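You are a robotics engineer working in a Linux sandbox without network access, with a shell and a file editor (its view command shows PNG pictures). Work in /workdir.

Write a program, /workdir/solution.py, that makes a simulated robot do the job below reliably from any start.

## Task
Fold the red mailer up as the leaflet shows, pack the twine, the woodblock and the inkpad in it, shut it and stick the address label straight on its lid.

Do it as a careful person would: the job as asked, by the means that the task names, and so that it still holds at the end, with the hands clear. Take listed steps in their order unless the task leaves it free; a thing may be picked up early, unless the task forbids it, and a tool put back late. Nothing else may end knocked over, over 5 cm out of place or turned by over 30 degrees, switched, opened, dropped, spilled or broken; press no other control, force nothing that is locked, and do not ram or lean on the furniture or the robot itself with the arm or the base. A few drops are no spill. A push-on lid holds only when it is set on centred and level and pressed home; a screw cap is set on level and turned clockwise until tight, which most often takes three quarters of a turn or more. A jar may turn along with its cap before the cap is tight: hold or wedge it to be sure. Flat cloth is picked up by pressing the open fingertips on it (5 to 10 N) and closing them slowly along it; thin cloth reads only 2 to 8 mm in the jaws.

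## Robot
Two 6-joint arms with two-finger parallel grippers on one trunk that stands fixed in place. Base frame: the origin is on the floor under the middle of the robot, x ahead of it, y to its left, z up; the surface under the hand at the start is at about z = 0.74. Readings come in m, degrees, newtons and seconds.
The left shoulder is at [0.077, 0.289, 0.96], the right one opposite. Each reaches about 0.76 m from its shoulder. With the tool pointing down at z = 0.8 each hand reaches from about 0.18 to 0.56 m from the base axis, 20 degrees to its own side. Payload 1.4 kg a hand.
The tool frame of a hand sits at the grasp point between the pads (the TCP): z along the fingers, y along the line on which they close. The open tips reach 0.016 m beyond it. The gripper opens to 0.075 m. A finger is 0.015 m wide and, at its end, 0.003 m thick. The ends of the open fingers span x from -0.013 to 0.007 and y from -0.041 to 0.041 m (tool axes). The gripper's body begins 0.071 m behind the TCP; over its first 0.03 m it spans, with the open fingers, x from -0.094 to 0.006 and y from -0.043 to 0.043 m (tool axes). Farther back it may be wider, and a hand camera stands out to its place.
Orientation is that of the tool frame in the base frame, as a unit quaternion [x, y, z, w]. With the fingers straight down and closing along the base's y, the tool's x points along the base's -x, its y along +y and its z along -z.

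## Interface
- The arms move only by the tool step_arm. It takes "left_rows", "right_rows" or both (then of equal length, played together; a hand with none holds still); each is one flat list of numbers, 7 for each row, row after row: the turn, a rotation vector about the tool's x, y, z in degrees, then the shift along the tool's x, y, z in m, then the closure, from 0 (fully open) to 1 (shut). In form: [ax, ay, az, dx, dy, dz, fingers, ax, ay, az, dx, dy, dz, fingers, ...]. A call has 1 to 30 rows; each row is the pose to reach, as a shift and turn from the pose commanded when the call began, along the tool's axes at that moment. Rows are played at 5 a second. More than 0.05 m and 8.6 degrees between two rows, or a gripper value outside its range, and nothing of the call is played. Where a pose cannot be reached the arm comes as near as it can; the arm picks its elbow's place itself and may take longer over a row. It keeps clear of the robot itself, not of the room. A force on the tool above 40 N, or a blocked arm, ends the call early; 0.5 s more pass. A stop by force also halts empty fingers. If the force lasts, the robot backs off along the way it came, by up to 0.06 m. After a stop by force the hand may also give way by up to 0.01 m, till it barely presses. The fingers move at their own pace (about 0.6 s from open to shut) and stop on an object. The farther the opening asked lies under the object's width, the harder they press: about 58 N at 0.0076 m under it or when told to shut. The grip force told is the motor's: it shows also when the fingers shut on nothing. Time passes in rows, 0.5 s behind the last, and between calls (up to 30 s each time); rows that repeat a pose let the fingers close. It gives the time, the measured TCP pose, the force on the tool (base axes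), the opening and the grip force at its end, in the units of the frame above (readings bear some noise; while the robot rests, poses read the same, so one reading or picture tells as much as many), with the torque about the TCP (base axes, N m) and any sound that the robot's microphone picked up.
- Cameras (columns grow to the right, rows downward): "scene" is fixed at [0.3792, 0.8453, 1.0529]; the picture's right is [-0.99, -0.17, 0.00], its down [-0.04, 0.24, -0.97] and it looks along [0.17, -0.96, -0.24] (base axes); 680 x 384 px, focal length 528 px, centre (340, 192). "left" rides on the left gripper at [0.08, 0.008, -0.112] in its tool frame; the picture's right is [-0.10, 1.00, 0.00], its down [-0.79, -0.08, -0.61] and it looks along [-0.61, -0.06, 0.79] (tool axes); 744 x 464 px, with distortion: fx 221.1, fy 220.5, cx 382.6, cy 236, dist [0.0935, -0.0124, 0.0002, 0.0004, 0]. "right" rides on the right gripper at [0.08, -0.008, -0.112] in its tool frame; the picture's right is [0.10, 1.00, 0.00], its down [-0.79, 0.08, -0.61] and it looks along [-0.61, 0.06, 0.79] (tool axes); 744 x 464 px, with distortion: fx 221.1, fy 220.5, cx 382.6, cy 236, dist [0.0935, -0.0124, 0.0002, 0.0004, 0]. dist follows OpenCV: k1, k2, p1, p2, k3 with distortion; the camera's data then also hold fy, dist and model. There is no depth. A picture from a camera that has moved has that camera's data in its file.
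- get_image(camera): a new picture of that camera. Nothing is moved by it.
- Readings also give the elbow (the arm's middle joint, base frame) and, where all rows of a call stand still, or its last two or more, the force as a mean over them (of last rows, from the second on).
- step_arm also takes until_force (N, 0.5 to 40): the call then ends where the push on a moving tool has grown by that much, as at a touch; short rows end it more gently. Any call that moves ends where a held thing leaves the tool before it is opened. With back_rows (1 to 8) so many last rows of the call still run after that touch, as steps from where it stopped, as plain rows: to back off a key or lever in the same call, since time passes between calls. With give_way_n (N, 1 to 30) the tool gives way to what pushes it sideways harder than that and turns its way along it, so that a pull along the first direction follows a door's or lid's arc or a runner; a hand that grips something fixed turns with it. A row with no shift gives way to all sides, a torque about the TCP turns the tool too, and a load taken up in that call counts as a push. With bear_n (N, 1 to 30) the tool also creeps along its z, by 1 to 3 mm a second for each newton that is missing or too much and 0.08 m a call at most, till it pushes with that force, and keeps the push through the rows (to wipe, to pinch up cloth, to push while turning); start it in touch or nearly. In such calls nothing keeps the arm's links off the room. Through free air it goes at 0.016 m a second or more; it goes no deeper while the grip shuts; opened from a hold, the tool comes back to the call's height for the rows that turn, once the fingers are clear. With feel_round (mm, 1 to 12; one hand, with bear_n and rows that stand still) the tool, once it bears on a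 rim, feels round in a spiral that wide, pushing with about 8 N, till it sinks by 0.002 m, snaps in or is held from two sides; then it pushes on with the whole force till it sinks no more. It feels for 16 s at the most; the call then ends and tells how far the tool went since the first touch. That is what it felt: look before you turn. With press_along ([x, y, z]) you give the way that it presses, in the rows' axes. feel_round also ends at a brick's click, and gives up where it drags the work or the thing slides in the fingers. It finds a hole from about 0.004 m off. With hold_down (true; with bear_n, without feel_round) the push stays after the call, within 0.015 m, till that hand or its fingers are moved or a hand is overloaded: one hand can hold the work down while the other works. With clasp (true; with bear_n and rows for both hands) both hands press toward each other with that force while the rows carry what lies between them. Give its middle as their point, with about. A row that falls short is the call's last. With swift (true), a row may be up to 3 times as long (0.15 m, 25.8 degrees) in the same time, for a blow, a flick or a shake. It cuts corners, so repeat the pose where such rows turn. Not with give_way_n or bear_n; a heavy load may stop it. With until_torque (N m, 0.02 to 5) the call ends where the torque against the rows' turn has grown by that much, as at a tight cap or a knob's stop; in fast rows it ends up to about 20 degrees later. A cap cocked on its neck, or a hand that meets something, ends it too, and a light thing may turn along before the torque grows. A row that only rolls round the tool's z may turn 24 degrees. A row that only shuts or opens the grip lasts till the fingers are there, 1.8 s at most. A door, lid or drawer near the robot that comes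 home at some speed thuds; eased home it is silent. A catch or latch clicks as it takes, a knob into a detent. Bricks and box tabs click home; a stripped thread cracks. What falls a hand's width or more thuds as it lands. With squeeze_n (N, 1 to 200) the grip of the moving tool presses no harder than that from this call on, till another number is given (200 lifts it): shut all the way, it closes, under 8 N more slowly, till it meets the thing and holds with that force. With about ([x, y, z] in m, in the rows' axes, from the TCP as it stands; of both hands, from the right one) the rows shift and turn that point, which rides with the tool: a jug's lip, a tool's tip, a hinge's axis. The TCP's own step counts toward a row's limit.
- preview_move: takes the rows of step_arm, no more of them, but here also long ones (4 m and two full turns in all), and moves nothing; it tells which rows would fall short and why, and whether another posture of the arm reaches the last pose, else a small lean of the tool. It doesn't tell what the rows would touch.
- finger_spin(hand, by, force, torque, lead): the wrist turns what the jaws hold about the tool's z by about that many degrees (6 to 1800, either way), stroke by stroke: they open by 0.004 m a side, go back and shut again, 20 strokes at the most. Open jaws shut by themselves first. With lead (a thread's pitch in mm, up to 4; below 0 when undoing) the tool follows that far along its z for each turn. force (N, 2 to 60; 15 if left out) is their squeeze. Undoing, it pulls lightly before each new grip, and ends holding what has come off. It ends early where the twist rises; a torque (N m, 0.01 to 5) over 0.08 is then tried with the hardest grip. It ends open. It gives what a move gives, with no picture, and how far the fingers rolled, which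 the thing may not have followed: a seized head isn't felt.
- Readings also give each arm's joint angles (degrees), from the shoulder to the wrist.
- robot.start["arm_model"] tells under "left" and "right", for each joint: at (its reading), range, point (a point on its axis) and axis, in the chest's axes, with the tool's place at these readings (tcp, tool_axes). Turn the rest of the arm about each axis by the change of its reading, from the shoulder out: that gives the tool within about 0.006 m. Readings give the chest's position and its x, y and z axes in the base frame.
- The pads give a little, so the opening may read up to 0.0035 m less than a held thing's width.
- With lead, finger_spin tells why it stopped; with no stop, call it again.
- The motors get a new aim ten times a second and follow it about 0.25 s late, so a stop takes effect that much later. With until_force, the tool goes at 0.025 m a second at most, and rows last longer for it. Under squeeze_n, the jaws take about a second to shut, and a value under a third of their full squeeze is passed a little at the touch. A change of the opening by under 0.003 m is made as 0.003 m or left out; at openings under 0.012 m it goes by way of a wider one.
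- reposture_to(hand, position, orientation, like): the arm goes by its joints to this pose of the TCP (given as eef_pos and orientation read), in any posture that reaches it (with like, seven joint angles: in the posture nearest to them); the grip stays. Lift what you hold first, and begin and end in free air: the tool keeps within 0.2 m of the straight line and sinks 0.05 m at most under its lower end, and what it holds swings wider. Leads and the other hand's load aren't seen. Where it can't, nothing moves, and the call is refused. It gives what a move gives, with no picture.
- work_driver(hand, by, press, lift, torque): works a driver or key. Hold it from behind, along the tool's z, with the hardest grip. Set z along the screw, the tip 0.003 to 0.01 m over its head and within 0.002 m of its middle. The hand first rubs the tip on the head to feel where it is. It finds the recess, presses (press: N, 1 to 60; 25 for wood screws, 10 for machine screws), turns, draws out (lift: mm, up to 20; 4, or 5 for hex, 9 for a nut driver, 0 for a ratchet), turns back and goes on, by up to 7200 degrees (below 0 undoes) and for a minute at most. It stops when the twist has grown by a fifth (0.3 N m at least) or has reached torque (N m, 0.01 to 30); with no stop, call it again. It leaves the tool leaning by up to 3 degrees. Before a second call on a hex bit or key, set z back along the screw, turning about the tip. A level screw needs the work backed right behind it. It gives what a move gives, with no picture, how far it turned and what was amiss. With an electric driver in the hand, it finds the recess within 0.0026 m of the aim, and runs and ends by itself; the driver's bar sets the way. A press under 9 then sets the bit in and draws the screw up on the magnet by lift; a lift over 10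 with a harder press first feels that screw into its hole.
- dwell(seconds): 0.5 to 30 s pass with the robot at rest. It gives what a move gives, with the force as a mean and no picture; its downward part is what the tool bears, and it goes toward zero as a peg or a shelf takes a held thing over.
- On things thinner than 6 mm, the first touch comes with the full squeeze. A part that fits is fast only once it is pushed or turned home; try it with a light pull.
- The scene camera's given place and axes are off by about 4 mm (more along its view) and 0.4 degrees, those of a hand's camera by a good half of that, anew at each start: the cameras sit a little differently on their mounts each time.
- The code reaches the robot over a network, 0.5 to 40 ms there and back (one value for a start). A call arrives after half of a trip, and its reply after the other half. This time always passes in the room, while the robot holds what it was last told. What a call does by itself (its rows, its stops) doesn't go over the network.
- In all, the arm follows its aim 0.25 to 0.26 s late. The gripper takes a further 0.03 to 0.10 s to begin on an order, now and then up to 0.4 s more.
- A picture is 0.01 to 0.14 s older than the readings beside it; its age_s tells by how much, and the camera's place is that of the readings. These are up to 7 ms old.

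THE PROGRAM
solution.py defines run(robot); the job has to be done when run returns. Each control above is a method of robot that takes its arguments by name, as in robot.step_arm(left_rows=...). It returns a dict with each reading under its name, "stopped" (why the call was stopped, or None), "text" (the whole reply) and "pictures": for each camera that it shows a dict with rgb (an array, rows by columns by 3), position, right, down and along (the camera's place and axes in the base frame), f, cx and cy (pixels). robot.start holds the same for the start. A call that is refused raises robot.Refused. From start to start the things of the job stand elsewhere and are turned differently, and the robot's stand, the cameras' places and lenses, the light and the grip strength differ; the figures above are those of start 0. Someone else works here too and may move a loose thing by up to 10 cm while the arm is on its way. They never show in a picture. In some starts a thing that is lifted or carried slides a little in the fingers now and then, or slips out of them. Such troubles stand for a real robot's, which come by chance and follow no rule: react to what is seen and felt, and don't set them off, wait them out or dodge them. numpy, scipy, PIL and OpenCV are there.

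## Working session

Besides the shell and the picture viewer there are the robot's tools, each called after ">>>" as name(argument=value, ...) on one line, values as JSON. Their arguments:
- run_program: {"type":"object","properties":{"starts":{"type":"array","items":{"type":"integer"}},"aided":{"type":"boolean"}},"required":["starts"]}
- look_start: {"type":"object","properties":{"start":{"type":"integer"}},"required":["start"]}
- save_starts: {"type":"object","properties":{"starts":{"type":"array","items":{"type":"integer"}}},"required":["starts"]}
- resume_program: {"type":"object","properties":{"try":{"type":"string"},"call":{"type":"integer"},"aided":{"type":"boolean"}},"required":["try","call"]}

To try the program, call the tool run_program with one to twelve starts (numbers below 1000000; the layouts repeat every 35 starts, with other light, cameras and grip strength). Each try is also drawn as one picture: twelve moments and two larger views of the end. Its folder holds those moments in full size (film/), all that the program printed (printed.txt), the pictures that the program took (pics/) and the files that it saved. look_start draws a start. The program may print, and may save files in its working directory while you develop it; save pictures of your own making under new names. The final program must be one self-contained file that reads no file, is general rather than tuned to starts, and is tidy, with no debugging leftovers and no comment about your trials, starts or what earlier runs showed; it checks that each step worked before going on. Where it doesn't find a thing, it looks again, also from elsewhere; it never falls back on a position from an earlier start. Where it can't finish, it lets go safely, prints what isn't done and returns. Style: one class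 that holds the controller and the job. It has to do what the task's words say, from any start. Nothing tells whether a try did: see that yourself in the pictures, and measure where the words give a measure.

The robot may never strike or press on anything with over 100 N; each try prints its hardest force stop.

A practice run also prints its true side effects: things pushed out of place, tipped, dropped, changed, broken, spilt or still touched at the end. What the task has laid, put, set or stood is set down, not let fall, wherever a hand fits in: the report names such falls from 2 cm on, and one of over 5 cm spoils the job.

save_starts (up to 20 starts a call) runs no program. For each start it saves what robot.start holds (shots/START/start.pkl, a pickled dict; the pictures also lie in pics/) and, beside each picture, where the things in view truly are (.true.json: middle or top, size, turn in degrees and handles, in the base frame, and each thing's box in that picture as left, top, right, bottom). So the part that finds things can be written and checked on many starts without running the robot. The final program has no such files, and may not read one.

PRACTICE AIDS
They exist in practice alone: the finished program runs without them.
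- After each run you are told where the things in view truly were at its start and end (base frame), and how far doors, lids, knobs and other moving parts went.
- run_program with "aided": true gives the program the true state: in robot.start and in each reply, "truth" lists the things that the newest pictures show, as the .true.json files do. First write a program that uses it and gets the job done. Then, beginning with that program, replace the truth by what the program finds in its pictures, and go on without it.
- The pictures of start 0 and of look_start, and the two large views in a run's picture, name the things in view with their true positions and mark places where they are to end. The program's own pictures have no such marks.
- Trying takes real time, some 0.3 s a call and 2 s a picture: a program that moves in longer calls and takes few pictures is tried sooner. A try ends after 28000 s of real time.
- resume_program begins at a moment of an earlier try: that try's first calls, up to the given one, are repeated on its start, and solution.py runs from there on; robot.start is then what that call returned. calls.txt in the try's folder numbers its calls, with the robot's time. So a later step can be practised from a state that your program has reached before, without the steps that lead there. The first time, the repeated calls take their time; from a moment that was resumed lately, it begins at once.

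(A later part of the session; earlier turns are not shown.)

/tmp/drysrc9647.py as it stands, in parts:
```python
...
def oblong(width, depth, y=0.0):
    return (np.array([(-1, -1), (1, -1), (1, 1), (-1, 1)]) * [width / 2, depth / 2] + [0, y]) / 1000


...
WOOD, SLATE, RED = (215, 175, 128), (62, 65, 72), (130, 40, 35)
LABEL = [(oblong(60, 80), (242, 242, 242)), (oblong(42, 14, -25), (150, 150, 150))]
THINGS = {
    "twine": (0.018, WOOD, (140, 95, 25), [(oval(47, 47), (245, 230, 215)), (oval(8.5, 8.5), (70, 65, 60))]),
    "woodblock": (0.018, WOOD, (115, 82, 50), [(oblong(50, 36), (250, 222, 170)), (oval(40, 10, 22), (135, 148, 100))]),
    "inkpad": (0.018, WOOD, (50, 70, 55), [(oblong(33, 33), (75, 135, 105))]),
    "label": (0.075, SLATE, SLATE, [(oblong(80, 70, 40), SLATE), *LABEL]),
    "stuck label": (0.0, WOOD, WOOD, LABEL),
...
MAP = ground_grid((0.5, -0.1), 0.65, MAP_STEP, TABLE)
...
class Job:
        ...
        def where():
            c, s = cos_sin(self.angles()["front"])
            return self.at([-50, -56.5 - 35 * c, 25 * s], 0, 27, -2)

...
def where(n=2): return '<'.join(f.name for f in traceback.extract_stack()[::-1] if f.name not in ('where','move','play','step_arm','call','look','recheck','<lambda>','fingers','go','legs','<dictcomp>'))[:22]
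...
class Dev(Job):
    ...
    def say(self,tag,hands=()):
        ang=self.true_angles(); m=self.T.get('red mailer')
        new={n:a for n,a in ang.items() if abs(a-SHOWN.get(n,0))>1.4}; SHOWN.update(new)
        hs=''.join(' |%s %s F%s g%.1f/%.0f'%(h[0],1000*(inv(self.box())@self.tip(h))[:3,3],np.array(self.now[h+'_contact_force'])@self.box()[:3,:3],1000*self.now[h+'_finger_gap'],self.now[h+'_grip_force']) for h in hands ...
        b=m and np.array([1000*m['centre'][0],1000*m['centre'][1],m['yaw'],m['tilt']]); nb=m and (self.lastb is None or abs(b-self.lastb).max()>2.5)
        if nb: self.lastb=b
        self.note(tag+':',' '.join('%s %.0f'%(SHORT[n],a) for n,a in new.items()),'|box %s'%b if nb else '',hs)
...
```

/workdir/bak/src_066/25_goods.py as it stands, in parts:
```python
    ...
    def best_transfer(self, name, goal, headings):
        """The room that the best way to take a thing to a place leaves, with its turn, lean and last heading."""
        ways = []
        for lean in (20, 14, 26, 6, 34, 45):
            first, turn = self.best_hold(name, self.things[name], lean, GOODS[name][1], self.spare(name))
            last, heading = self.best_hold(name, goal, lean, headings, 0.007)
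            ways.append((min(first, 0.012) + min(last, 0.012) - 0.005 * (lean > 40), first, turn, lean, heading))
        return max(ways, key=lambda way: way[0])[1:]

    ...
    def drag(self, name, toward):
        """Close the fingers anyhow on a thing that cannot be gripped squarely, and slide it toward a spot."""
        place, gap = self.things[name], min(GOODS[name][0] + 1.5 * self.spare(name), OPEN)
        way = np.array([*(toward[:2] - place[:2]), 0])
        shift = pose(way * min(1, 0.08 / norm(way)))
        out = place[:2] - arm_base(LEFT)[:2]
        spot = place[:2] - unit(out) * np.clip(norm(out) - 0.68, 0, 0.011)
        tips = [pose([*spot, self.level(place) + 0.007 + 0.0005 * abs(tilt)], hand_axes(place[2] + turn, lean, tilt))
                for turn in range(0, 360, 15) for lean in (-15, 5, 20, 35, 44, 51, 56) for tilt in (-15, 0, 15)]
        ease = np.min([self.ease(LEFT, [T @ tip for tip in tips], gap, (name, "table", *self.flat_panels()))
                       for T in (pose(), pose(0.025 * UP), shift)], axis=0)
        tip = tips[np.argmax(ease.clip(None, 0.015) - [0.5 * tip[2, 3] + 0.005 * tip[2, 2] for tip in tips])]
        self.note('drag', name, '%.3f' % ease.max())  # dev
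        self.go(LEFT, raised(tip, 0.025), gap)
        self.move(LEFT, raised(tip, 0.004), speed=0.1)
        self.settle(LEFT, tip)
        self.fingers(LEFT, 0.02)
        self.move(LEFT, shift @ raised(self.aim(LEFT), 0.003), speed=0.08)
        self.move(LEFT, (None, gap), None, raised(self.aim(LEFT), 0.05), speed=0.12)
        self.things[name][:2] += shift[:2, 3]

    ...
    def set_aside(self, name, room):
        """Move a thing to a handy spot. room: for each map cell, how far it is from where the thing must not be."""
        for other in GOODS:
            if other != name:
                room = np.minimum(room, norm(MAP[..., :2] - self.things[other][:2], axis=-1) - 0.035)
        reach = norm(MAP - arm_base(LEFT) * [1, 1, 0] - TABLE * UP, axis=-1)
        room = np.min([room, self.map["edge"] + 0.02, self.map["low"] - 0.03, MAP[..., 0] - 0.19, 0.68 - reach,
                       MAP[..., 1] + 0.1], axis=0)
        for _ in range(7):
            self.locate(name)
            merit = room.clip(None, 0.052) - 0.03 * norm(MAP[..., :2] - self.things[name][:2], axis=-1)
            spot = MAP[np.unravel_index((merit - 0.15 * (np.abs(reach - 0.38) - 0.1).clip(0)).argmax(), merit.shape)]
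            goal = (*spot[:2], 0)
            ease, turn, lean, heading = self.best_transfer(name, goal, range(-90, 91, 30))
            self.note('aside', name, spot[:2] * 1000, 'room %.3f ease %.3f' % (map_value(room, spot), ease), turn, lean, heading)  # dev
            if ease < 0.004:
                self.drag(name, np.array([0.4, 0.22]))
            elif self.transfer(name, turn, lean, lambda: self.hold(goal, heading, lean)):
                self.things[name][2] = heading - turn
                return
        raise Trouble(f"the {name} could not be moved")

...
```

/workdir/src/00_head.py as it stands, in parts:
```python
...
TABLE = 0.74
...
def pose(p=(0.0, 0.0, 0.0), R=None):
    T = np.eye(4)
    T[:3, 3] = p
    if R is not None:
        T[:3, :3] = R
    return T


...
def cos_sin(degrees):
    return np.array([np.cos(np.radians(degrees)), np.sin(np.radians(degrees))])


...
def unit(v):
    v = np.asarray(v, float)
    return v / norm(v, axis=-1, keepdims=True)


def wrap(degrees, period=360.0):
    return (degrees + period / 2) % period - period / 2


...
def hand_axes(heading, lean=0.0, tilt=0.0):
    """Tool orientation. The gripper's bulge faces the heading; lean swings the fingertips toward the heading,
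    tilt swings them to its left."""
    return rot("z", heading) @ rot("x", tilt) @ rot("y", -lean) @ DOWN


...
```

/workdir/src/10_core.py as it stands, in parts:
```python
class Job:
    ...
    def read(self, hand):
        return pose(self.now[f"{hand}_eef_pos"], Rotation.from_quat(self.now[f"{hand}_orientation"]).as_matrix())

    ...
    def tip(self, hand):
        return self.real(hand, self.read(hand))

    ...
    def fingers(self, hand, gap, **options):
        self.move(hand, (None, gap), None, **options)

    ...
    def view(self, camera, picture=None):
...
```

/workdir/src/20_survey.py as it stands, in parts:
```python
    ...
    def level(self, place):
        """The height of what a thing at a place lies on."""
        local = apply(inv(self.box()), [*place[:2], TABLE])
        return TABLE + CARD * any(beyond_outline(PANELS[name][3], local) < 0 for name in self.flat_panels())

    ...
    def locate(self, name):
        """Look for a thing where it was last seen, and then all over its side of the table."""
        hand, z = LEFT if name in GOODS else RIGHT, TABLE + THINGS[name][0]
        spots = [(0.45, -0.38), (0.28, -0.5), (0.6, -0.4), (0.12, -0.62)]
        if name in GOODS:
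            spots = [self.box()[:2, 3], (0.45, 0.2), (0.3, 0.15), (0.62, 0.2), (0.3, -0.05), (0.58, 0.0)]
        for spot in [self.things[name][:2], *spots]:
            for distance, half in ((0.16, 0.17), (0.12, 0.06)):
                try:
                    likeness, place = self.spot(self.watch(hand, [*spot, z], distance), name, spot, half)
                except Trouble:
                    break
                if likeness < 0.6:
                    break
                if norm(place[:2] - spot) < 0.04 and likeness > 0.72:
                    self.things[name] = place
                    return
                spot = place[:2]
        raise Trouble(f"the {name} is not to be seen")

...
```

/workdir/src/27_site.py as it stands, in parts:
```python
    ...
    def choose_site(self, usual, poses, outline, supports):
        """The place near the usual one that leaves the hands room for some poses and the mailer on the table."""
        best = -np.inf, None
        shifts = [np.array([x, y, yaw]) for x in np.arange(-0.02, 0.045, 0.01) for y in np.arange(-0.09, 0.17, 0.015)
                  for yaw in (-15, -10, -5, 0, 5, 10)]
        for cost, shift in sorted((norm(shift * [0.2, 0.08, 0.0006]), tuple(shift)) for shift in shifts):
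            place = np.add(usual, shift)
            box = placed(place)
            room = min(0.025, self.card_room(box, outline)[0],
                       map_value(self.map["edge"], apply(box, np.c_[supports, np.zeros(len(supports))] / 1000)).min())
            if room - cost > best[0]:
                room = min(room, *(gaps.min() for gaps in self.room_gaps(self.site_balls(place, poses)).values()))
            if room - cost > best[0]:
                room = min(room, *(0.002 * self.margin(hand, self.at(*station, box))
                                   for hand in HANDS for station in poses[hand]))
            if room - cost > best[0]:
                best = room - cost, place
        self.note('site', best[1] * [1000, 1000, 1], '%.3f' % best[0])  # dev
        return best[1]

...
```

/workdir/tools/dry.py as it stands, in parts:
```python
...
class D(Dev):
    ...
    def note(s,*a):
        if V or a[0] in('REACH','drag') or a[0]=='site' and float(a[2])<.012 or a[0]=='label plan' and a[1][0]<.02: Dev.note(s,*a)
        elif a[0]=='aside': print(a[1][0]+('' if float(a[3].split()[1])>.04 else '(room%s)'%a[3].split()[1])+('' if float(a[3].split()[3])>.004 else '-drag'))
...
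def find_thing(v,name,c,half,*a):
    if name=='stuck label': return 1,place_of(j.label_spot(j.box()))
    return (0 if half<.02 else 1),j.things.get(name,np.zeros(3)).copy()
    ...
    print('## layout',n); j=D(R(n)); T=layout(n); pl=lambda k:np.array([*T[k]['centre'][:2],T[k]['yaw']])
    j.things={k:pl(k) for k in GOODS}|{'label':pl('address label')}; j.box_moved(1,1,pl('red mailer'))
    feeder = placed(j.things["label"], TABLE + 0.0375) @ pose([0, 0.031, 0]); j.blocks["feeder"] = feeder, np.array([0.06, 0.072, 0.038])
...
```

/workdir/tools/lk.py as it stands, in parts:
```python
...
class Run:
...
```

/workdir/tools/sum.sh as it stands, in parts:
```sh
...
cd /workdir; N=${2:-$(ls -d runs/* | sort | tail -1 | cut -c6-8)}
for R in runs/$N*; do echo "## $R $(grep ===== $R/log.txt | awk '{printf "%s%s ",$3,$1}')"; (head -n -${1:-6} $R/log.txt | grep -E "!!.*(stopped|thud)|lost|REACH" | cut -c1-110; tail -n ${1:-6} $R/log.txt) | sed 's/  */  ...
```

```bash
cd /workdir; sed -n '/^def stencil/,/^def find_blank/p' src/03_things.py; grep -n "^THINGS" -A22 src/0*.py | cut -d- -f3- | cut -c1-200; grep -n "^GOODS" -A3 src/0*.py | cut -c1-220
```

```text
def stencil(shapes, half, step, ground):
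    """A small picture of convex shapes (outline, colour), laid out like a ground grid."""
    size = 2 * round(half / step) + 1
    image = np.full((4 * size, 4 * size, len(ground)), ground, np.float32)
    for outline, colour in shapes:
        paint(image, outline / step * 4 + 2 * size - 0.5, colour)
    return cv2.resize(image, (size, size), interpolation=cv2.INTER_AREA)


def disc(radius):
    return cv2.getStructuringElement(cv2.MORPH_ELLIPSE, (2 * round(radius) + 1,) * 2)


def blur(image, sigma):
    return cv2.GaussianBlur(image, (0, 0), sigma)


def yellowness(rgb):
    return (rgb[..., 1] - rgb[..., 2]) / (rgb[..., 1] + rgb[..., 2] + 12)


def is_wood(rgb, darkest=95):
    return (np.abs(yellowness(rgb) - 0.19) < 0.115) & (np.abs(redness(rgb) - 0.1) < 0.1) & (rgb[..., 0] > darkest)


def is_paper(rgb):
    return (rgb.min(-1) > 120) & (rgb.min(-1) > 0.8 * rgb.max(-1))


def robot_mask(rgb):
    """1 on and around large dark grey patches, such as the arms."""
    grey = (rgb.max(-1) < 125) & (yellowness(rgb) < 0.08) & (redness(rgb) < 0.22)
    return cv2.dilate(cv2.erode(grey.astype(np.uint8), disc(2)), disc(7))


def card_evidence(rgb):
    """1 where the card shows, -1 where the table shows, about 0 where something else may hide the card."""
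    return is_card(rgb).astype(np.float32) - np.maximum(is_wood(rgb, 25), (rgb[..., 1] > 120) * np.float32(0.3))


def straighten(view):
    """Evidence for the card's inner and its deeper red outer face, in small pictures without the lens's distortion,
    with their focal length and centre."""
    focal, centre = (350, (225, 128)) if view["camera"] == "scene" else (110, (160, 110))
    x, y = np.meshgrid(*(np.arange(-c, c + 1) / focal for c in centre))
    rgb = sample(view["rgb"], project(view, apply(view["pose"], np.stack([x, y, np.ones_like(x)], -1))))
    outside = is_card(rgb) * ((redness(rgb) - 0.475) * 10).clip(-0.5, 0.5)
    return (card_evidence(rgb) - outside.clip(0), card_evidence(rgb) + outside.clip(None, 0)), focal, centre


def overlap(view, frames):
    """The card evidence of a picture, summed over the model's silhouette."""
    evidence, focal, centre = view["straight"]
    mask = np.zeros(evidence[0].shape, np.uint8)
    seen = {name: inv(view["pose"]) @ frame for name, frame in frames.items()}
    faces = [(PANELS[name][3] @ T[:3, :2].T + T[:3, 3], T[:3, 2] @ T[:3, 3] > 0) for name, T in seen.items()]
    for corners, outside in sorted(faces, key=lambda face: (face[1], -norm(face[0].mean(0)))):
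        ahead = corners[:, 2] > 0.01
        if not ahead.all():
            cuts = [a + (b - a) * (0.01 - a[2]) / (b[2] - a[2]) for a in corners[ahead] for b in corners[~ahead]]
            corners = np.array([*corners[ahead], *cuts])
        if len(corners):
            paint(mask, corners[:, :2] / corners[:, 2:] * focal + centre, 1 + int(outside))
    return float(evidence[0][mask == 1].sum() + evidence[1][mask == 2].sum())


def card_to_wood(rgb):
    """A picture with the card in the table's colour, so that a thing looks the same on either."""
    return np.where(is_card(rgb)[..., None], (rgb[..., :1] * np.float32(WOOD) / 165).clip(0, 255), rgb)


def tones(rgb):
    """Brightness and hue, such that exposure and colour cast only add a constant."""
    return np.log(rgb + 40) @ np.float32([[1 / 3, 2.5, 0], [1 / 3, -2.5, 1.5], [1 / 3, 0, -1.5]])


def match_thing(view, name, centre, half, step, yaws, level, boxed):
    """The best likeness (up to 1) of a thing in a picture within a square, and its place."""
    height, around, side, shapes = THINGS[name]
    eye, outline = view["pose"][:3, 3], shapes[0][0]
    foot = (eye[:2] - centre[:2]) * height / (eye[2] - level)
    rim = 0.01
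    size = norm(outline, axis=1).max() + rim
    grid = ground_grid(centre, half + size, step, level + height)
    rgb = sample(view["rgb"], project(view, grid))
    rgb, around = (rgb, RED) if boxed else (card_to_wood(rgb), around)
    seen = tones(blur(rgb, 0.0015 / step))
    best = -1.0, None
    for yaw in yaws:
        top = [(shape @ rot("z", yaw)[:2, :2].T, colour) for shape, colour in shapes]
        body = np.r_[top[0][0], top[0][0] + foot]
        cover = stencil([(body, 1)], size, step, (0,))
        light = 1 - 0.6 * (name in GOODS) * blur(cover, 0.006 / step) * (1 - cover)
        model = tones(blur(stencil([(body, side)] + top, size, step, around) * light[..., None], 0.0015 / step))
        mask = cv2.dilate(stencil([(shape, 1) for shape, _ in top], size, step, (0,)).round(), disc(rim / step))
        mean, square = (cv2.filter2D(image, -1, mask / mask.sum()) for image in (seen, (seen ** 2).sum(-1)))
        model = (model - model[mask > 0].mean(0)) * mask[..., None]
        shared = sum(cv2.filter2D(seen[..., k], -1, model[..., k] / mask.sum()) for k in range(3))
        edge = slice(len(mask) // 2, -(len(mask) // 2))
        likeness = (2 * shared / (square - (mean ** 2).sum(-1) + (model ** 2).sum() / mask.sum()))[edge, edge]
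        spot = np.unravel_index(likeness.argmax(), likeness.shape)
        if likeness[spot] > best[0]:
            best = float(likeness[spot]), np.array([*grid[edge, edge][spot][:2], yaw])
    return best


def find_thing(view, name, centre, half, level=TABLE, boxed=False):
    """Search a picture for a thing, coarsely and then finely. Gives the likeness and the place."""
    yaws, step = {"twine": ([0], 0.003), "woodblock": (range(0, 180, 20), 0.0025),
                  "inkpad": (range(0, 90, 15), 0.003)}.get(name, (range(0, 360, 15), 0.006))
    _, place = match_thing(view, name, centre, half, step, yaws, level, boxed)
    for turns, half, step in (((-12, -8, -4, 0, 4, 8, 12), 2 * step, step / 2), ((-2, -1, 0, 1, 2), step, step / 4)):
        turns = place[2] + np.array(turns if len(yaws) > 1 else yaws)
        likeness, place = match_thing(view, name, place, half, step, turns, level, boxed)
    return likeness, place


def find_blank(views):
src/03_things.py:13:THINGS = {
    "twine": (0.018, WOOD, (140, 95, 25), [(oval(47, 47), (245, 230, 215)), (oval(8.5, 8.5), (70, 65, 60))]),
    "woodblock": (0.018, WOOD, (115, 82, 50), [(oblong(50, 36), (250, 222, 170)), (oval(40, 10, 22), (135, 148, 100))]),
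    "inkpad": (0.018, WOOD, (50, 70, 55), [(oblong(33, 33), (75, 135, 105))]),
    "label": (0.075, SLATE, SLATE, [(oblong(80, 70, 40), SLATE), *LABEL]),
    "stuck label": (0.0, WOOD, WOOD, LABEL),
}

# The goods: width between the fingers, turns at which they can be gripped, slot in the mailer (mm).
GOODS = {
    "twine": (0.047, range(0, 360, 20), (19, 25)),
    "woodblock": (0.036, (0, 180), (-30, -3)),
    "inkpad": (0.034, (0, 90, 180, 270), (23, -22)),
}


def placed(place, z=TABLE):
    """The level frame at a place (x, y, yaw)."""
    return pose([place[0], place[1], z], rot("z", place[2]))


def place_of(T):
    return np.array([*T[:2, 3], np.degrees(np.arctan2(T[1, 0], T[0, 0]))])
src/03_things.py:22:GOODS = {
src/03_things.py-23-    "twine": (0.047, range(0, 360, 20), (19, 25)),
src/03_things.py-24-    "woodblock": (0.036, (0, 180), (-30, -3)),
src/03_things.py-25-    "inkpad": (0.034, (0, 90, 180, 270), (23, -22)),
```

```bash
cd /workdir; cat >> tools/lk.py <<'E'
def at_time(name,t,cam):
    R=Run(name); n=min((k for k,v in R.V.items() if v['camera']==cam),key=lambda k:abs(R.V[k]['t']-t)); return R,n
def sheet(items,cols=3,size=(500,312)):
    ims=[]
    for name,t,cam in items:
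        R,n=at_time(name,t,cam); im=cv2.resize(cv2.imdecode(R.V[n]['jpg'],1),size,interpolation=cv2.INTER_AREA)
        cv2.putText(im,'%s #%d t%.0f'%(name,n,R.V[n]['t']),(4,14),0,.5,(0,255,255),1); ims.append(im)
    ims+=[0*ims[0]]*(-len(ims)%cols)
    cv2.imwrite('/tmp/o.jpg',np.vstack([np.hstack(ims[i:i+cols]) for i in range(0,len(ims),cols)]))
E
python3 -c "
from tools.lk import *
sheet([('066_start2',700,'right'),('066_start20',678,'right'),('066_start20',683,'right'),('066_start19',531,'left'),('066_start26',478,'left'),('066_start10',590,'left'),('066_start4',620,'right'),('066_start4',636,'left'),('066_start9',497,'left')])"; sed -n '/===== 7 /,$p' runs/066_start9/log.txt | sed -n '10,13p' | cut -c1-120; sed -n 1,12p src/03_things.py; cat src/04_table.py
```

```text
[497] aside twine [500 185] room 0.052 ease -0.028 0 45 -90
[497] drag twine 0.017
[511]  seen twine 0.52 [593 170] err [-275 -22] 0 z749 tilt0
[511]  seen twine 0.33 [591 172] err [-277 -20] 0 z749 tilt0

def oblong(width, depth, y=0.0):
    return (np.array([(-1, -1), (1, -1), (1, 1), (-1, 1)]) * [width / 2, depth / 2] + [0, y]) / 1000


def oval(width, depth, turn=0.0):
    return cos_sin(np.arange(0, 360, 20)).T * [width, depth] / 2000 @ rot("z", turn)[:2, :2].T


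# What the things look like: height, colour around them, colour of their sides, and the shapes on top.
WOOD, SLATE, RED = (215, 175, 128), (62, 65, 72), (130, 40, 35)
LABEL = [(oblong(60, 80), (242, 242, 242)), (oblong(42, 14, -25), (150, 150, 150))]

MAP_STEP = 0.005
MAP = ground_grid((0.5, -0.1), 0.65, MAP_STEP, TABLE)


def map_distance(mask):
    """For each cell of the map, how far away the marked cells are (below 0 among them)."""
    outside, inside = (cv2.distanceTransform(m.astype(np.uint8), cv2.DIST_L2, 5) for m in (~mask, mask))
    return (MAP_STEP * (outside - inside)).clip(-1, 1)


def map_value(layer, points):
    cells = np.rint((np.asarray(points)[..., :2] - MAP[0, 0, :2]) / MAP_STEP).astype(int).clip(0, len(MAP) - 1)
    return layer[cells[..., 1], cells[..., 0]]


def map_table(views, inside, known):
    """Maps of how far each spot is from the table's edge, from anything lying on it, and from anything tall.

    inside: points that are surely on the table; known: cells under things that are kept track of elsewhere."""
    pictures = np.array([sample(view["rgb"], project(view, MAP)) for view in views])
    wood, card, seen = is_wood(pictures), is_card(pictures), pictures.max(-1) > 85
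    warmth = np.log((pictures[..., 1] - pictures[..., 2]).clip(0) + 15)
    best = -np.inf, None
    for turn in np.arange(-60, 60.1, 2):
        total, edges = 0, []
        for normal in (cos_sin(turn), cos_sin(turn - 90)):
            shift = np.rint(2.4 * normal[::-1]).astype(int)
            inner, outer = (lambda a, s=s: np.roll(a, s * shift, (1, 2)) for s in (-1, 1))
            valid = inner(wood) & outer(seen & ~card)
            drop = ((inner(warmth) - outer(warmth)).clip(-0.3, 0.3) * valid).sum(0) / (valid.sum(0) + 1.5)
            depth = MAP[..., :2] @ normal - (inside @ normal).min()
            near = (depth > -0.35) & (depth < -0.01)
            votes = np.bincount((-depth[near] / 0.01).astype(int), drop[near])
            total += votes.max()
            edges.append(depth + 0.01 * (votes.argmax() + 0.5))
        if total > best[0]:
            best = total, np.min(edges, 0)
    edge = best[1]
    covered = (wood.sum(0) < 0.15 * seen.sum(0)) & (edge > 0.02) & ~known
    tall = covered & (is_paper(pictures).sum(0) > 0.3 * seen.sum(0))
    low, tall = (cv2.morphologyEx(m.astype(np.uint8), cv2.MORPH_OPEN, disc(5)) > 0 for m in (covered, tall))
    return {"edge": edge, "low": map_distance(low), "tall": map_distance(tall)}
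```

View /tmp/o.jpg

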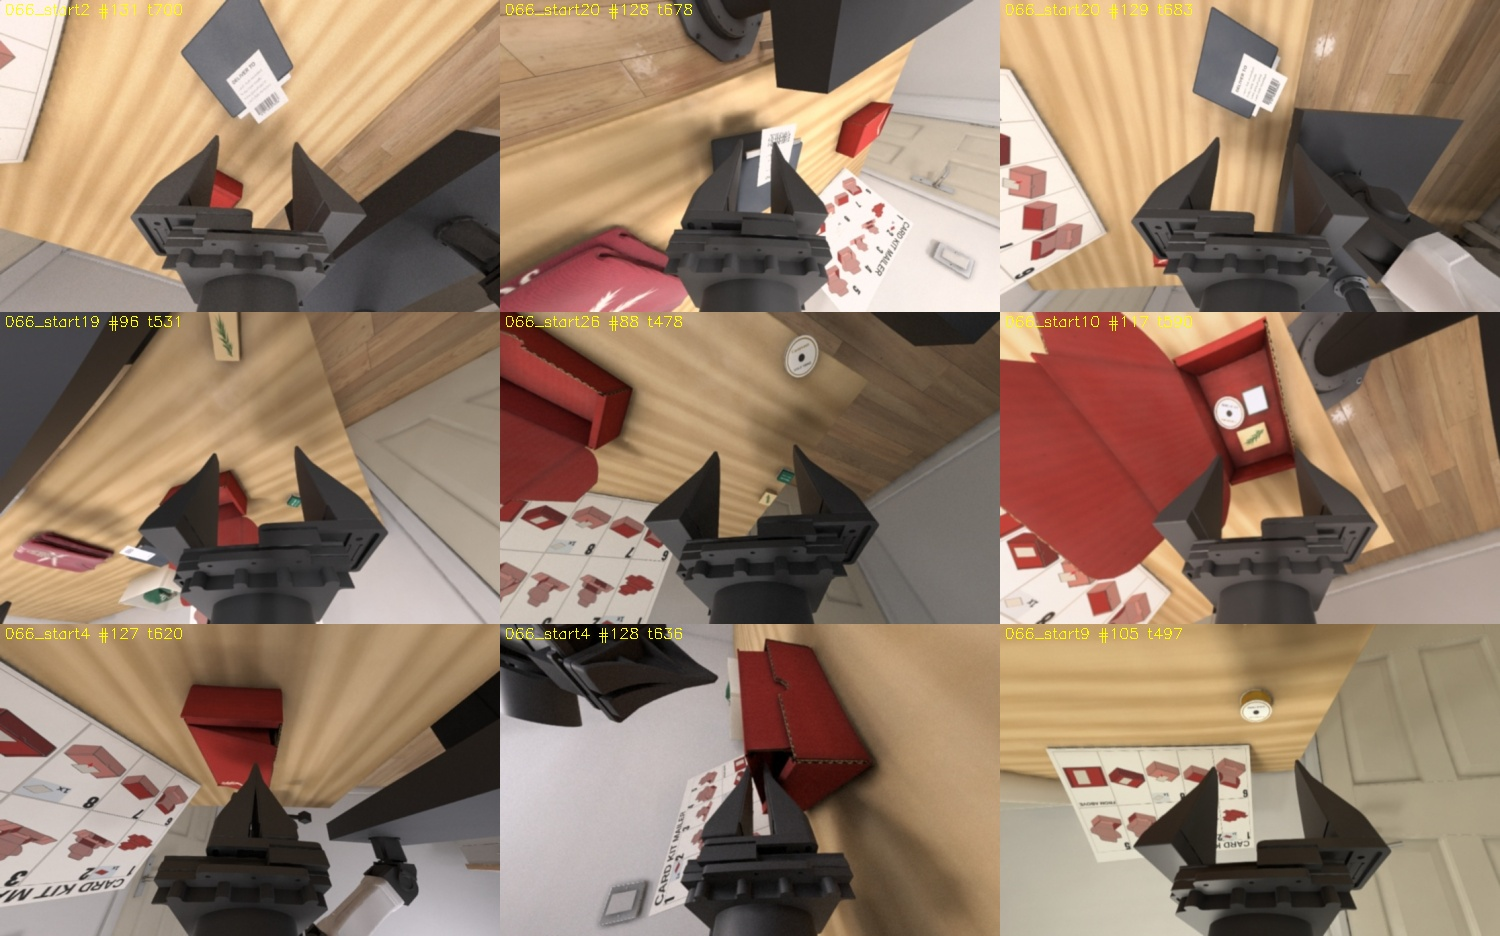

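```bash
cd /workdir; python3 - <<'E'
import cv2,numpy as np
a=cv2.imread('shots/33/pics/000_scene.png'); m=cv2.imread('runs/066_start33/map.jpg')
m=cv2.resize(m,None,fx=2.4,fy=2.4,interpolation=cv2.INTER_CUBIC)
H=m.shape[0]
px=lambda x,y:(int((0.55-y)/1.3*H),int((1.15-x)/1.3*H))
for x in np.arange(0,1.01,.2): cv2.putText(m,'%.1f'%x,px(x,.55),0,.4,(0,255,255))
for y in np.arange(-.6,.5,.2): cv2.putText(m,'%.1f'%y,px(-.12,y),0,.4,(0,255,255))
for x in np.arange(0,1.01,.2):
  for y in np.arange(-.6,.5,.2): cv2.circle(m,px(x,y),2,(0,0,0),-1)
cv2.imwrite('/tmp/o.jpg',np.hstack([m,cv2.copyMakeBorder(a,0,H-a.shape[0],0,0,0)]))
E
grep -a "site\|aside" runs/066_start33/log.txt | cut -c1-100; sed -n '/===== 2 /,$p' runs/066_start33/log.txt | grep -v roll | sed 's/  */ /g; s/\[ /[/g; s/<[a-z_<]*//' | cut -c1-120 | head -12
```

```text
[84] site [410 -120 1] -0.027
[84] site [430 -45 -90] 0.009
[84] site [440 -70 -100] 0.023
[84] site [430 -60 -105] 0.020
[90] aside twine [205 0] room 0.015 ease 0.060 320 20 -90
   !![100] left hand out of reach, : row 11 (row 11: the arm would meet the robot's body; short by 0
   !![101] left hand out of reach, : row 1 (row 1: the arm would meet the robot's body; short by 0.0
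[109] aside inkpad [375 180] room 0.013 ease 0.026 270 26 -60
[131] aside woodblock [305 115] room 0.007 ease 0.040 180 20 -90
[233] ===== 2 raise the front wall real 341
[236] look#62 hold_down err [38 -75 100] 
[241] look#64 hold_down err [38 -74 101] 
[246] landed: |r [24 -74 3] F[-3 -4 4] g68.2/1
[247] closed: |r [23 -71 -2] F[0 -7 15] g63.8/0
[256] pried: |r [20 -73 30] F[2 -0 -1] g74.9/0
[260] look#66 raise_front err [4 -79 101] 
[262] look#68 hold_down err [37 -45 129] 
[268] look#70 hold_down err [37 -45 128] front 10/0
[272] near: |r [19 -109 13] F[6 -4 -0] g28.3/0
[273] under: |r [21 -93 14] F[6 -3 -1] g28.3/0
[275] lifted: |r [18 -41 58] F[3 -2 -0] g28.3/0
```

View /tmp/o.jpg

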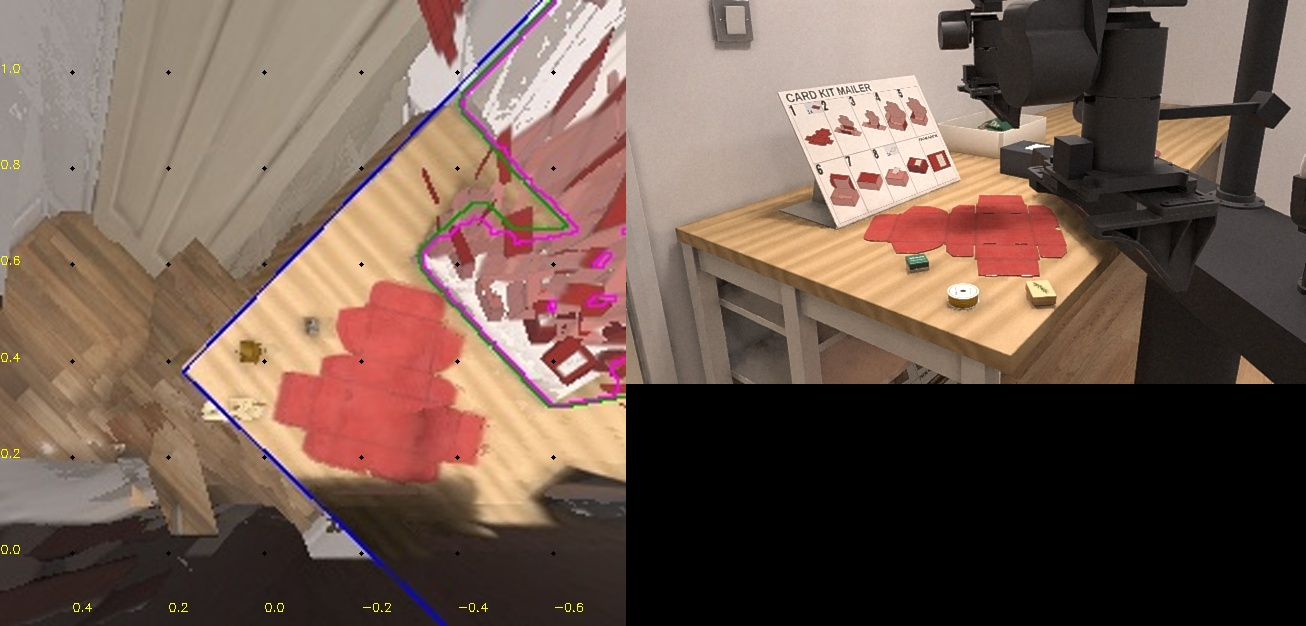

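```bash
cd /workdir; python3 - <<'E'
def sub(p,*pairs):
    s=open(p).read()
    for a,b in pairs:
        assert a in s,(p,a); s=s.replace(a,b)
    open(p,'w').write(s)
open('tools/ed.py','w').write('''def sub(p,*pairs):
    p='/workdir/src/'+p+'.py'; s=open(p).read()
    for a,b in pairs:
        assert a in s,(p,a); s=s.replace(a,b)
    open(p,'w').write(s)
def span(p,a,b,new):
    p='/workdir/src/'+p+'.py'; s=open(p).read(); i=s.index(a); k=s.index(b,i) if b else len(s)
    open(p,'w').write(s[:i]+new+s[k:])
''')
sub('src/27_site.py',("""for x in np.arange(-0.02, 0.045, 0.01) for y in np.arange(-0.09, 0.17, 0.015)
                  for yaw in (-15, -10, -5, 0, 5, 10)]""","""for x in np.arange(-0.12, 0.055, 0.01) for y in np.arange(-0.21, 0.22, 0.015)
                  for yaw in range(-35, 21, 5)]"""),
("""            place = np.add(usual, shift)
""","""            if 0.025 - cost < best[0]:
                break
            place = np.add(usual, shift)
"""),
("norm(shift * [0.2, 0.08, 0.0006])","np.sqrt(norm(shift * [0.2, 0.08, 0.0006]) * 0.01)"))
sub('src/25_goods.py',("for lean in (20, 14, 26, 6, 34, 45):","for lean in (20, 14, 26, 6, 34, -5, 45, 52):"),
("""        spot = place[:2] - unit(out) * np.clip(norm(out) - 0.68, 0, 0.011)
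        tips = [pose([*spot, self.level(place) + 0.007 + 0.0005 * abs(tilt)], hand_axes(place[2] + turn, lean, tilt))
""","""        spot = place[:2] - unit(out) * np.clip(norm(out) - 0.69, 0, 0.018)
        tips = [pose([*spot + 0.00017 * lean * cos_sin(place[2] + turn), self.level(place) + 0.006 + 0.0005 * abs(tilt)],
                     hand_axes(place[2] + turn, lean, tilt))
"""),
("""        self.fingers(LEFT, 0.02)
""","""        self.fingers(LEFT, 0.02)
        self.say('drag grip', hands=[LEFT])  # dev
        self.note('   tip', 1000 * (self.tip(LEFT)[:3, 3] - [*place[:2], TABLE]), 100 * tip[:3, 2], 100 * tip[:3, 1])  # dev
"""),
("""        room = np.min([room, self.map["edge"] + 0.02, self.map["low"] - 0.03, MAP[..., 0] - 0.19, 0.68 - reach,
                       MAP[..., 1] + 0.1], axis=0)
""","""        safe = np.min([self.map["edge"] - 0.03, self.map["low"] - 0.08, MAP[..., 0] - 0.26, 0.66 - reach], axis=0)
        room = np.where(safe > 0, room, -1)
"""))
sub('src/20_survey.py',("""                if likeness < 0.6:
                    break
                if norm(place[:2] - spot) < 0.04 and likeness > 0.72:
""","""                if likeness < 0.42:
                    break
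                expected = norm((place - self.things[name])[:2]) < 0.03
                if norm(place[:2] - spot) < 0.04 and likeness > (0.62 if expected and half < 0.1 else 0.72):
"""))
E
cat > /tmp/ev.py <<'E'
from tools.lk import *
import tools.lk as K
S=[]
for d in sorted(glob.glob('runs/06[0356]_start*')):
    R=Run(d[5:]); t12=[float(l[1:l.index(']')]) for l in open(d+'/log.txt') if 'seen label' in l]
    for t in t12[:4]:
        n=min((k for k,v in R.V.items() if v['camera']=='right'),key=lambda k:abs(R.V[k]['t']-t)) if t>100 else 5
        T=R.V[n]['T'].get('address label')
        if T and T['centre'][2]>.81: S.append((d[5:],n,R.view(n),T))
old=THINGS['label']
V={'old':old,'wood':(0.075,WOOD,SLATE,[(oblong(100,110,43),SLATE),*LABEL]),'wood2':(0.075,WOOD,(40,40,45),[(oblong(100,110,43),(80,84,95)),(oblong(60, 80), (235, 228, 228)), (oblong(42, 14, -25), (150, 150, 150))])}
for d,n,v,T in S:
    o=''
    for k,th in V.items():
        THINGS['label']=th; l,p=find_thing(v,'label',np.array(T['centre']),.17); o+=' | %.2f %s'%(l,np.r_[1000*(p[:2]-T['centre'][:2]),wrap(p[2]-T['yaw'])])
    print(d[-7:],n,o.replace('  ',' '))
E
PYTHONPATH=. python3 /tmp/ev.py | sed 's/  */ /g'
```

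```text
Traceback (most recent call last):
  File "/tmp/ev.py", line 1, in <module>
    from tools.lk import *
  File "/workdir/tools/lk.py", line 4, in <module>
    exec(src,globals()); sys.stdout=_out
    ~~~~^^^^^^^^^^^^^^^
  File "<string>", line 5, in <module>
ModuleNotFoundError: No module named 'cv2'
```

```bash
cd /workdir; python3 - < /tmp/ev.py | sed 's/  */ /g; s/\[ /[/g'
```

```text
_start0 5 | 0.83 [-12 2 0] | 0.75 [-14 2 -1] | 0.81 [-14 2 -1]
_start1 5 | 0.80 [3 0 2] | 0.88 [5 2 4] | 0.85 [5 2 4]
_start1 143 | 0.79 [-3 3 -1] | 0.61 [-5 14 -24] | 0.63 [-6 14 -22]
_start1 144 | 0.86 [-2 5 1] | 0.83 [0 5 3] | 0.81 [-2 5 1]
_start1 149 | 0.66 [43 144 127] | 0.51 [-129 58 -100] | 0.47 [-129 60 -100]
_start2 5 | 0.82 [8 2 3] | 0.84 [11 3 5] | 0.82 [8 3 4]
_start5 5 | 0.78 [106 21 2] | 0.67 [74 18 -180] | 0.62 [75 20 -179]
_start5 147 | 0.92 [-4 3 1] | 0.85 [-4 5 4] | 0.84 [-6 5 3]
_start5 157 | 0.84 [-4 3 1] | 0.77 [-4 2 -2] | 0.74 [-6 3 0]
_start5 162 | 0.67 [-90 -95 -11] | 0.63 [-120 6 179] | 0.45 [-123 -86 136]
_start6 5 | 0.72 [20 2 4] | 0.79 [24 3 9] | 0.80 [24 3 9]
_start6 157 | 0.76 [-9 -6 -1] | 0.73 [-11 -3 6] | 0.74 [-11 -3 5]
_start6 158 | 0.71 [-8 -8 -2] | 0.53 [-159 42 -113] | 0.48 [-146 60 168]
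_start7 5 | 0.70 [-39 -2 -114] | 0.61 [-33 9 -107] | 0.61 [-36 18 -65]
_start7 143 | 0.85 [2 5 1] | 0.87 [3 5 3] | 0.86 [2 6 2]
_start7 144 | 0.87 [3 3 1] | 0.82 [4 3 3] | 0.80 [3 3 3]
_start7 143 | 0.84 [3 5 1] | 0.86 [4 5 3] | 0.84 [3 6 2]
_start7 144 | 0.88 [3 0 1] | 0.83 [4 2 3] | 0.80 [3 2 3]
start10 5 | 0.63 [-12 -6 -4] | 0.73 [-14 -5 -3] | 0.78 [-15 -5 -4]
start19 5 | 0.89 [12 9 1] | 0.75 [14 12 7] | 0.72 [11 12 8]
_start2 5 | 0.82 [8 3 3] | 0.84 [9 3 5] | 0.82 [8 3 4]
_start2 130 | 0.70 [2 -3 0] | 0.58 [3 2 3] | 0.60 [2 2 3]
_start2 131 | 0.72 [2 -3 0] | 0.53 [-6 -9 26] | 0.56 [-8 -11 26]
_start2 132 | 0.60 [-158 34 177] | 0.38 [-180 -114 -126] | 0.36 [-186 -118 -135]
start20 5 | 0.51 [-27 160 -164] | 0.58 [-36 130 -112] | 0.55 [-33 129 -113]
start20 127 | 0.75 [-2 0 -1] | 0.75 [-2 0 2] | 0.78 [-2 0 2]
start20 128 | 0.60 [60 84 -43] | 0.63 [-87 140 -161] | 0.58 [-11 139 -176]
start20 129 | 0.78 [-2 2 -1] | 0.76 [-2 -2 -3] | 0.79 [-2 -2 -3]
start24 5 | 0.63 [132 28 162] | 0.71 [6 -2 6] | 0.72 [2 -6 -2]
start26 5 | 0.88 [15 2 0] | 0.67 [17 3 -5] | 0.67 [12 0 -5]
start27 5 | 0.78 [8 0 0] | 0.79 [11 3 5] | 0.76 [9 3 5]
_start3 5 | 0.90 [-8 5 -2] | 0.83 [-9 6 2] | 0.85 [-11 6 2]
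_start3 130 | 0.82 [0 -2 0] | 0.85 [2 0 2] | 0.86 [0 0 2]
_start3 131 | 0.88 [0 -3 0] | 0.82 [0 -2 3] | 0.81 [-2 -3 2]
_start3 133 | 0.89 [0 -3 0] | 0.80 [0 -2 6] | 0.80 [-2 -2 3]
start33 5 | 0.32 [186 186 -72] | 0.41 [180 186 -56] | 0.16 [168 141 -24]
start33 5 | 0.32 [186 186 -72] | 0.41 [180 186 -56] | 0.16 [168 141 -24]
start33 5 | 0.32 [186 186 -72] | 0.41 [180 186 -56] | 0.16 [168 141 -24]
start33 5 | 0.32 [186 186 -72] | 0.41 [180 186 -56] | 0.16 [168 141 -24]
_start4 5 | 0.63 [-159 132 -147] | 0.55 [-146 112 -98] | 0.59 [-2 21 -15]
_start8 5 | 0.86 [18 -14 -5] | 0.75 [25 -14 -8] | 0.71 [14 -18 -9]
_start9 5 | 0.78 [24 5 3] | 0.63 [28 5 22] | 0.61 [26 5 22]
```

```bash
cd /workdir; ls; wc -l src/*; ls runs | tail -5; cat tools/dry.py
```

```text
L
bak
build.py
exp
last.sh
pics
runs
shots
solution.py
src
src_old
start0
tools
view
   176 src/00_head.py
   157 src/01_model.py
    31 src/02_state.py
   180 src/03_things.py
    45 src/04_table.py
    52 src/05_plan.py
   387 src/10_core.py
   102 src/20_survey.py
   147 src/25_goods.py
   139 src/27_site.py
   327 src/30_fold.py
   237 src/50_shut.py
    34 src/70_work.py
    89 src/80_dev.py
     3 src/90_main.py
  2106 total
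066_start33
066_start4
066_start8
066_start9
067_start27
"""Kinematic dry run of the chain on saved layouts: dry.py first_stage last_stage layouts..."""
import sys,pickle,numpy as np,glob,os,traceback,time,re
sys.path.insert(0,'/workdir'); from tools.lay import layout
src=''.join(open(f).read() for f in sorted(glob.glob('/workdir/src/*.py')) if os.path.basename(f)[0]!='9'); open('/tmp/drysrc%d.py'%os.getpid(),'w').write(src)
exec(compile(src,'/tmp/drysrc%d.py'%os.getpid(),'exec'),globals()); sys.stdout=_out; cv2.setNumThreads(1)
ALL=pickle.load(open('/tmp/all.pkl','rb')); V=os.environ.get('V')
REC=[];i=0
class R:
    def __init__(s,n): s.start=pickle.load(open(f'/workdir/shots/{n}/start.pkl','rb')); s.t=0
    def step_arm(s,**k):
        s.t+=len(k.get('left_rows') or k.get('right_rows'))/35+.5; return s.dwell(0)
    def dwell(s,seconds): s.t+=seconds; return dict(s.start,time_s=s.t,text='click',**{h+'_finger_gap':max(.0065,j.gap[h]) for h in HANDS})
class D(Dev):
    def read(s,h): return s.cmd[h] if hasattr(s,'cmd') else Job.read(s,h)
    def say(s,*a,**k): pass
    seen=save=say
    def note(s,*a):
        if V or a[0] in('REACH','drag') or a[0]=='site' and float(a[2])<.012 or a[0]=='label plan' and a[1][0]<.02: Dev.note(s,*a)
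        elif a[0]=='aside': print(a[1][0]+('' if float(a[3].split()[1])>.04 else '(room%s)'%a[3].split()[1])+('' if float(a[3].split()[3])>.004 else '-drag'))
    def view(s,*a): return {"rgb":np.zeros(1)}
    def look(s,*c,scan=()):
        for c in scan:
            if c in (('front',0,40),('tuck',0,30)): s.expect(c[0],10,1)
        return [None]
    def holds(s,n): return True
    def pushing(s,h,tip,*a):
        T=Job.pushing(s,h,tip,*a); m=s.margin(h,T)
        if m<3: print('   PUSHMARGIN %.0f'%m,h,arm_angles(h,s.as_read(h,T))[0],where())
        return tip
    def play(s,paths,speed=.24,**k):
        if os.environ.get('REC') and not any(f.name in('go','carry') for f in traceback.extract_stack()):
          for h,st in paths.items():
            for x in st:
                x=x[0] if isinstance(x,tuple) else x
                if x is not None: REC.append((i,h,where(),inv(s.box())@x))
        if V:
          for h,st in paths.items():
            rows=s.rows_to(h,s.legs(h,st,speed)); B=np.array([arm_balls(h,s.real(h,T),g) for T,g in rows]); B=B[:,B[0,:,3]>.0135]
            near={n:round(1000*g.min()) for n,g in s.gaps(h,B).items() if g.min()<(-.006 if n in PANELS else .002)}
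            m=min(arm_angles(h,T)[1] for T,g in rows)
            if near or m<6: print('   CLOSE[%.0f]'%s.now['time_s'],h[0],near,'m%.0f'%m,where())
        return Job.play(s,paths,speed,**k)
def find_thing(v,name,c,half,*a):
    if name=='stuck label': return 1,place_of(j.label_spot(j.box()))
    return (0 if half<.02 else 1),j.things.get(name,np.zeros(3)).copy()
a,b=map(int,sys.argv[1:3])
for n in map(int,sys.argv[3:]):
    print('## layout',n); j=D(R(n)); T=layout(n); pl=lambda k:np.array([*T[k]['centre'][:2],T[k]['yaw']])
    j.things={k:pl(k) for k in GOODS}|{'label':pl('address label')}; j.box_moved(1,1,pl('red mailer'))
    feeder = placed(j.things["label"], TABLE + 0.0375) @ pose([0, 0.031, 0]); j.blocks["feeder"] = feeder, np.array([0.06, 0.072, 0.038])
    known = (blank_gap(j.box(), MAP) < 0.02) | (np.linalg.norm(MAP - feeder[:3, 3], axis=-1) < 0.15)
    for k in GOODS: known |= np.linalg.norm(MAP[..., :2] - j.things[k][:2], axis=-1) < 0.05
    x=j.x; j.x=ALL[n][1]; views=[Job.view(j,c,p) for c,p in j.robot.start['pictures'].items()]; j.x=x
    j.map=map_table(views,np.array([j.box()[:2, 3], *(j.things[k][:2] for k in GOODS)]), known); j.park(*HANDS)
    if os.environ.get('REC'):
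        j.sites={k:np.array(v[0]) for k,v in SITES.items()}; j.box_moved(1,1,j.sites['walls'])
        j.things.update(twine=np.array([.585,.335,0]),inkpad=np.array([.5,.32,0]),woodblock=np.array([.6,.26,0]))
    try:
        for i,(name,step) in enumerate(j.steps()):
            if a<=i<=b:
                t0=time.time(); step()
                if V: print('== done',i,name,'cpu %.0f sim %.0f'%(time.time()-t0,j.robot.t))
    except Exception as e: print('EXC',name,repr(e),[f'{f.name}: {f.line[:80 if V else 0]}' for f in traceback.extract_tb(e.__traceback__)[1:] if f.name not in ('move','play','rows_to','<dictcomp>')][-3:])
if REC: pickle.dump(REC,open('/tmp/rec.pkl','wb'))
```

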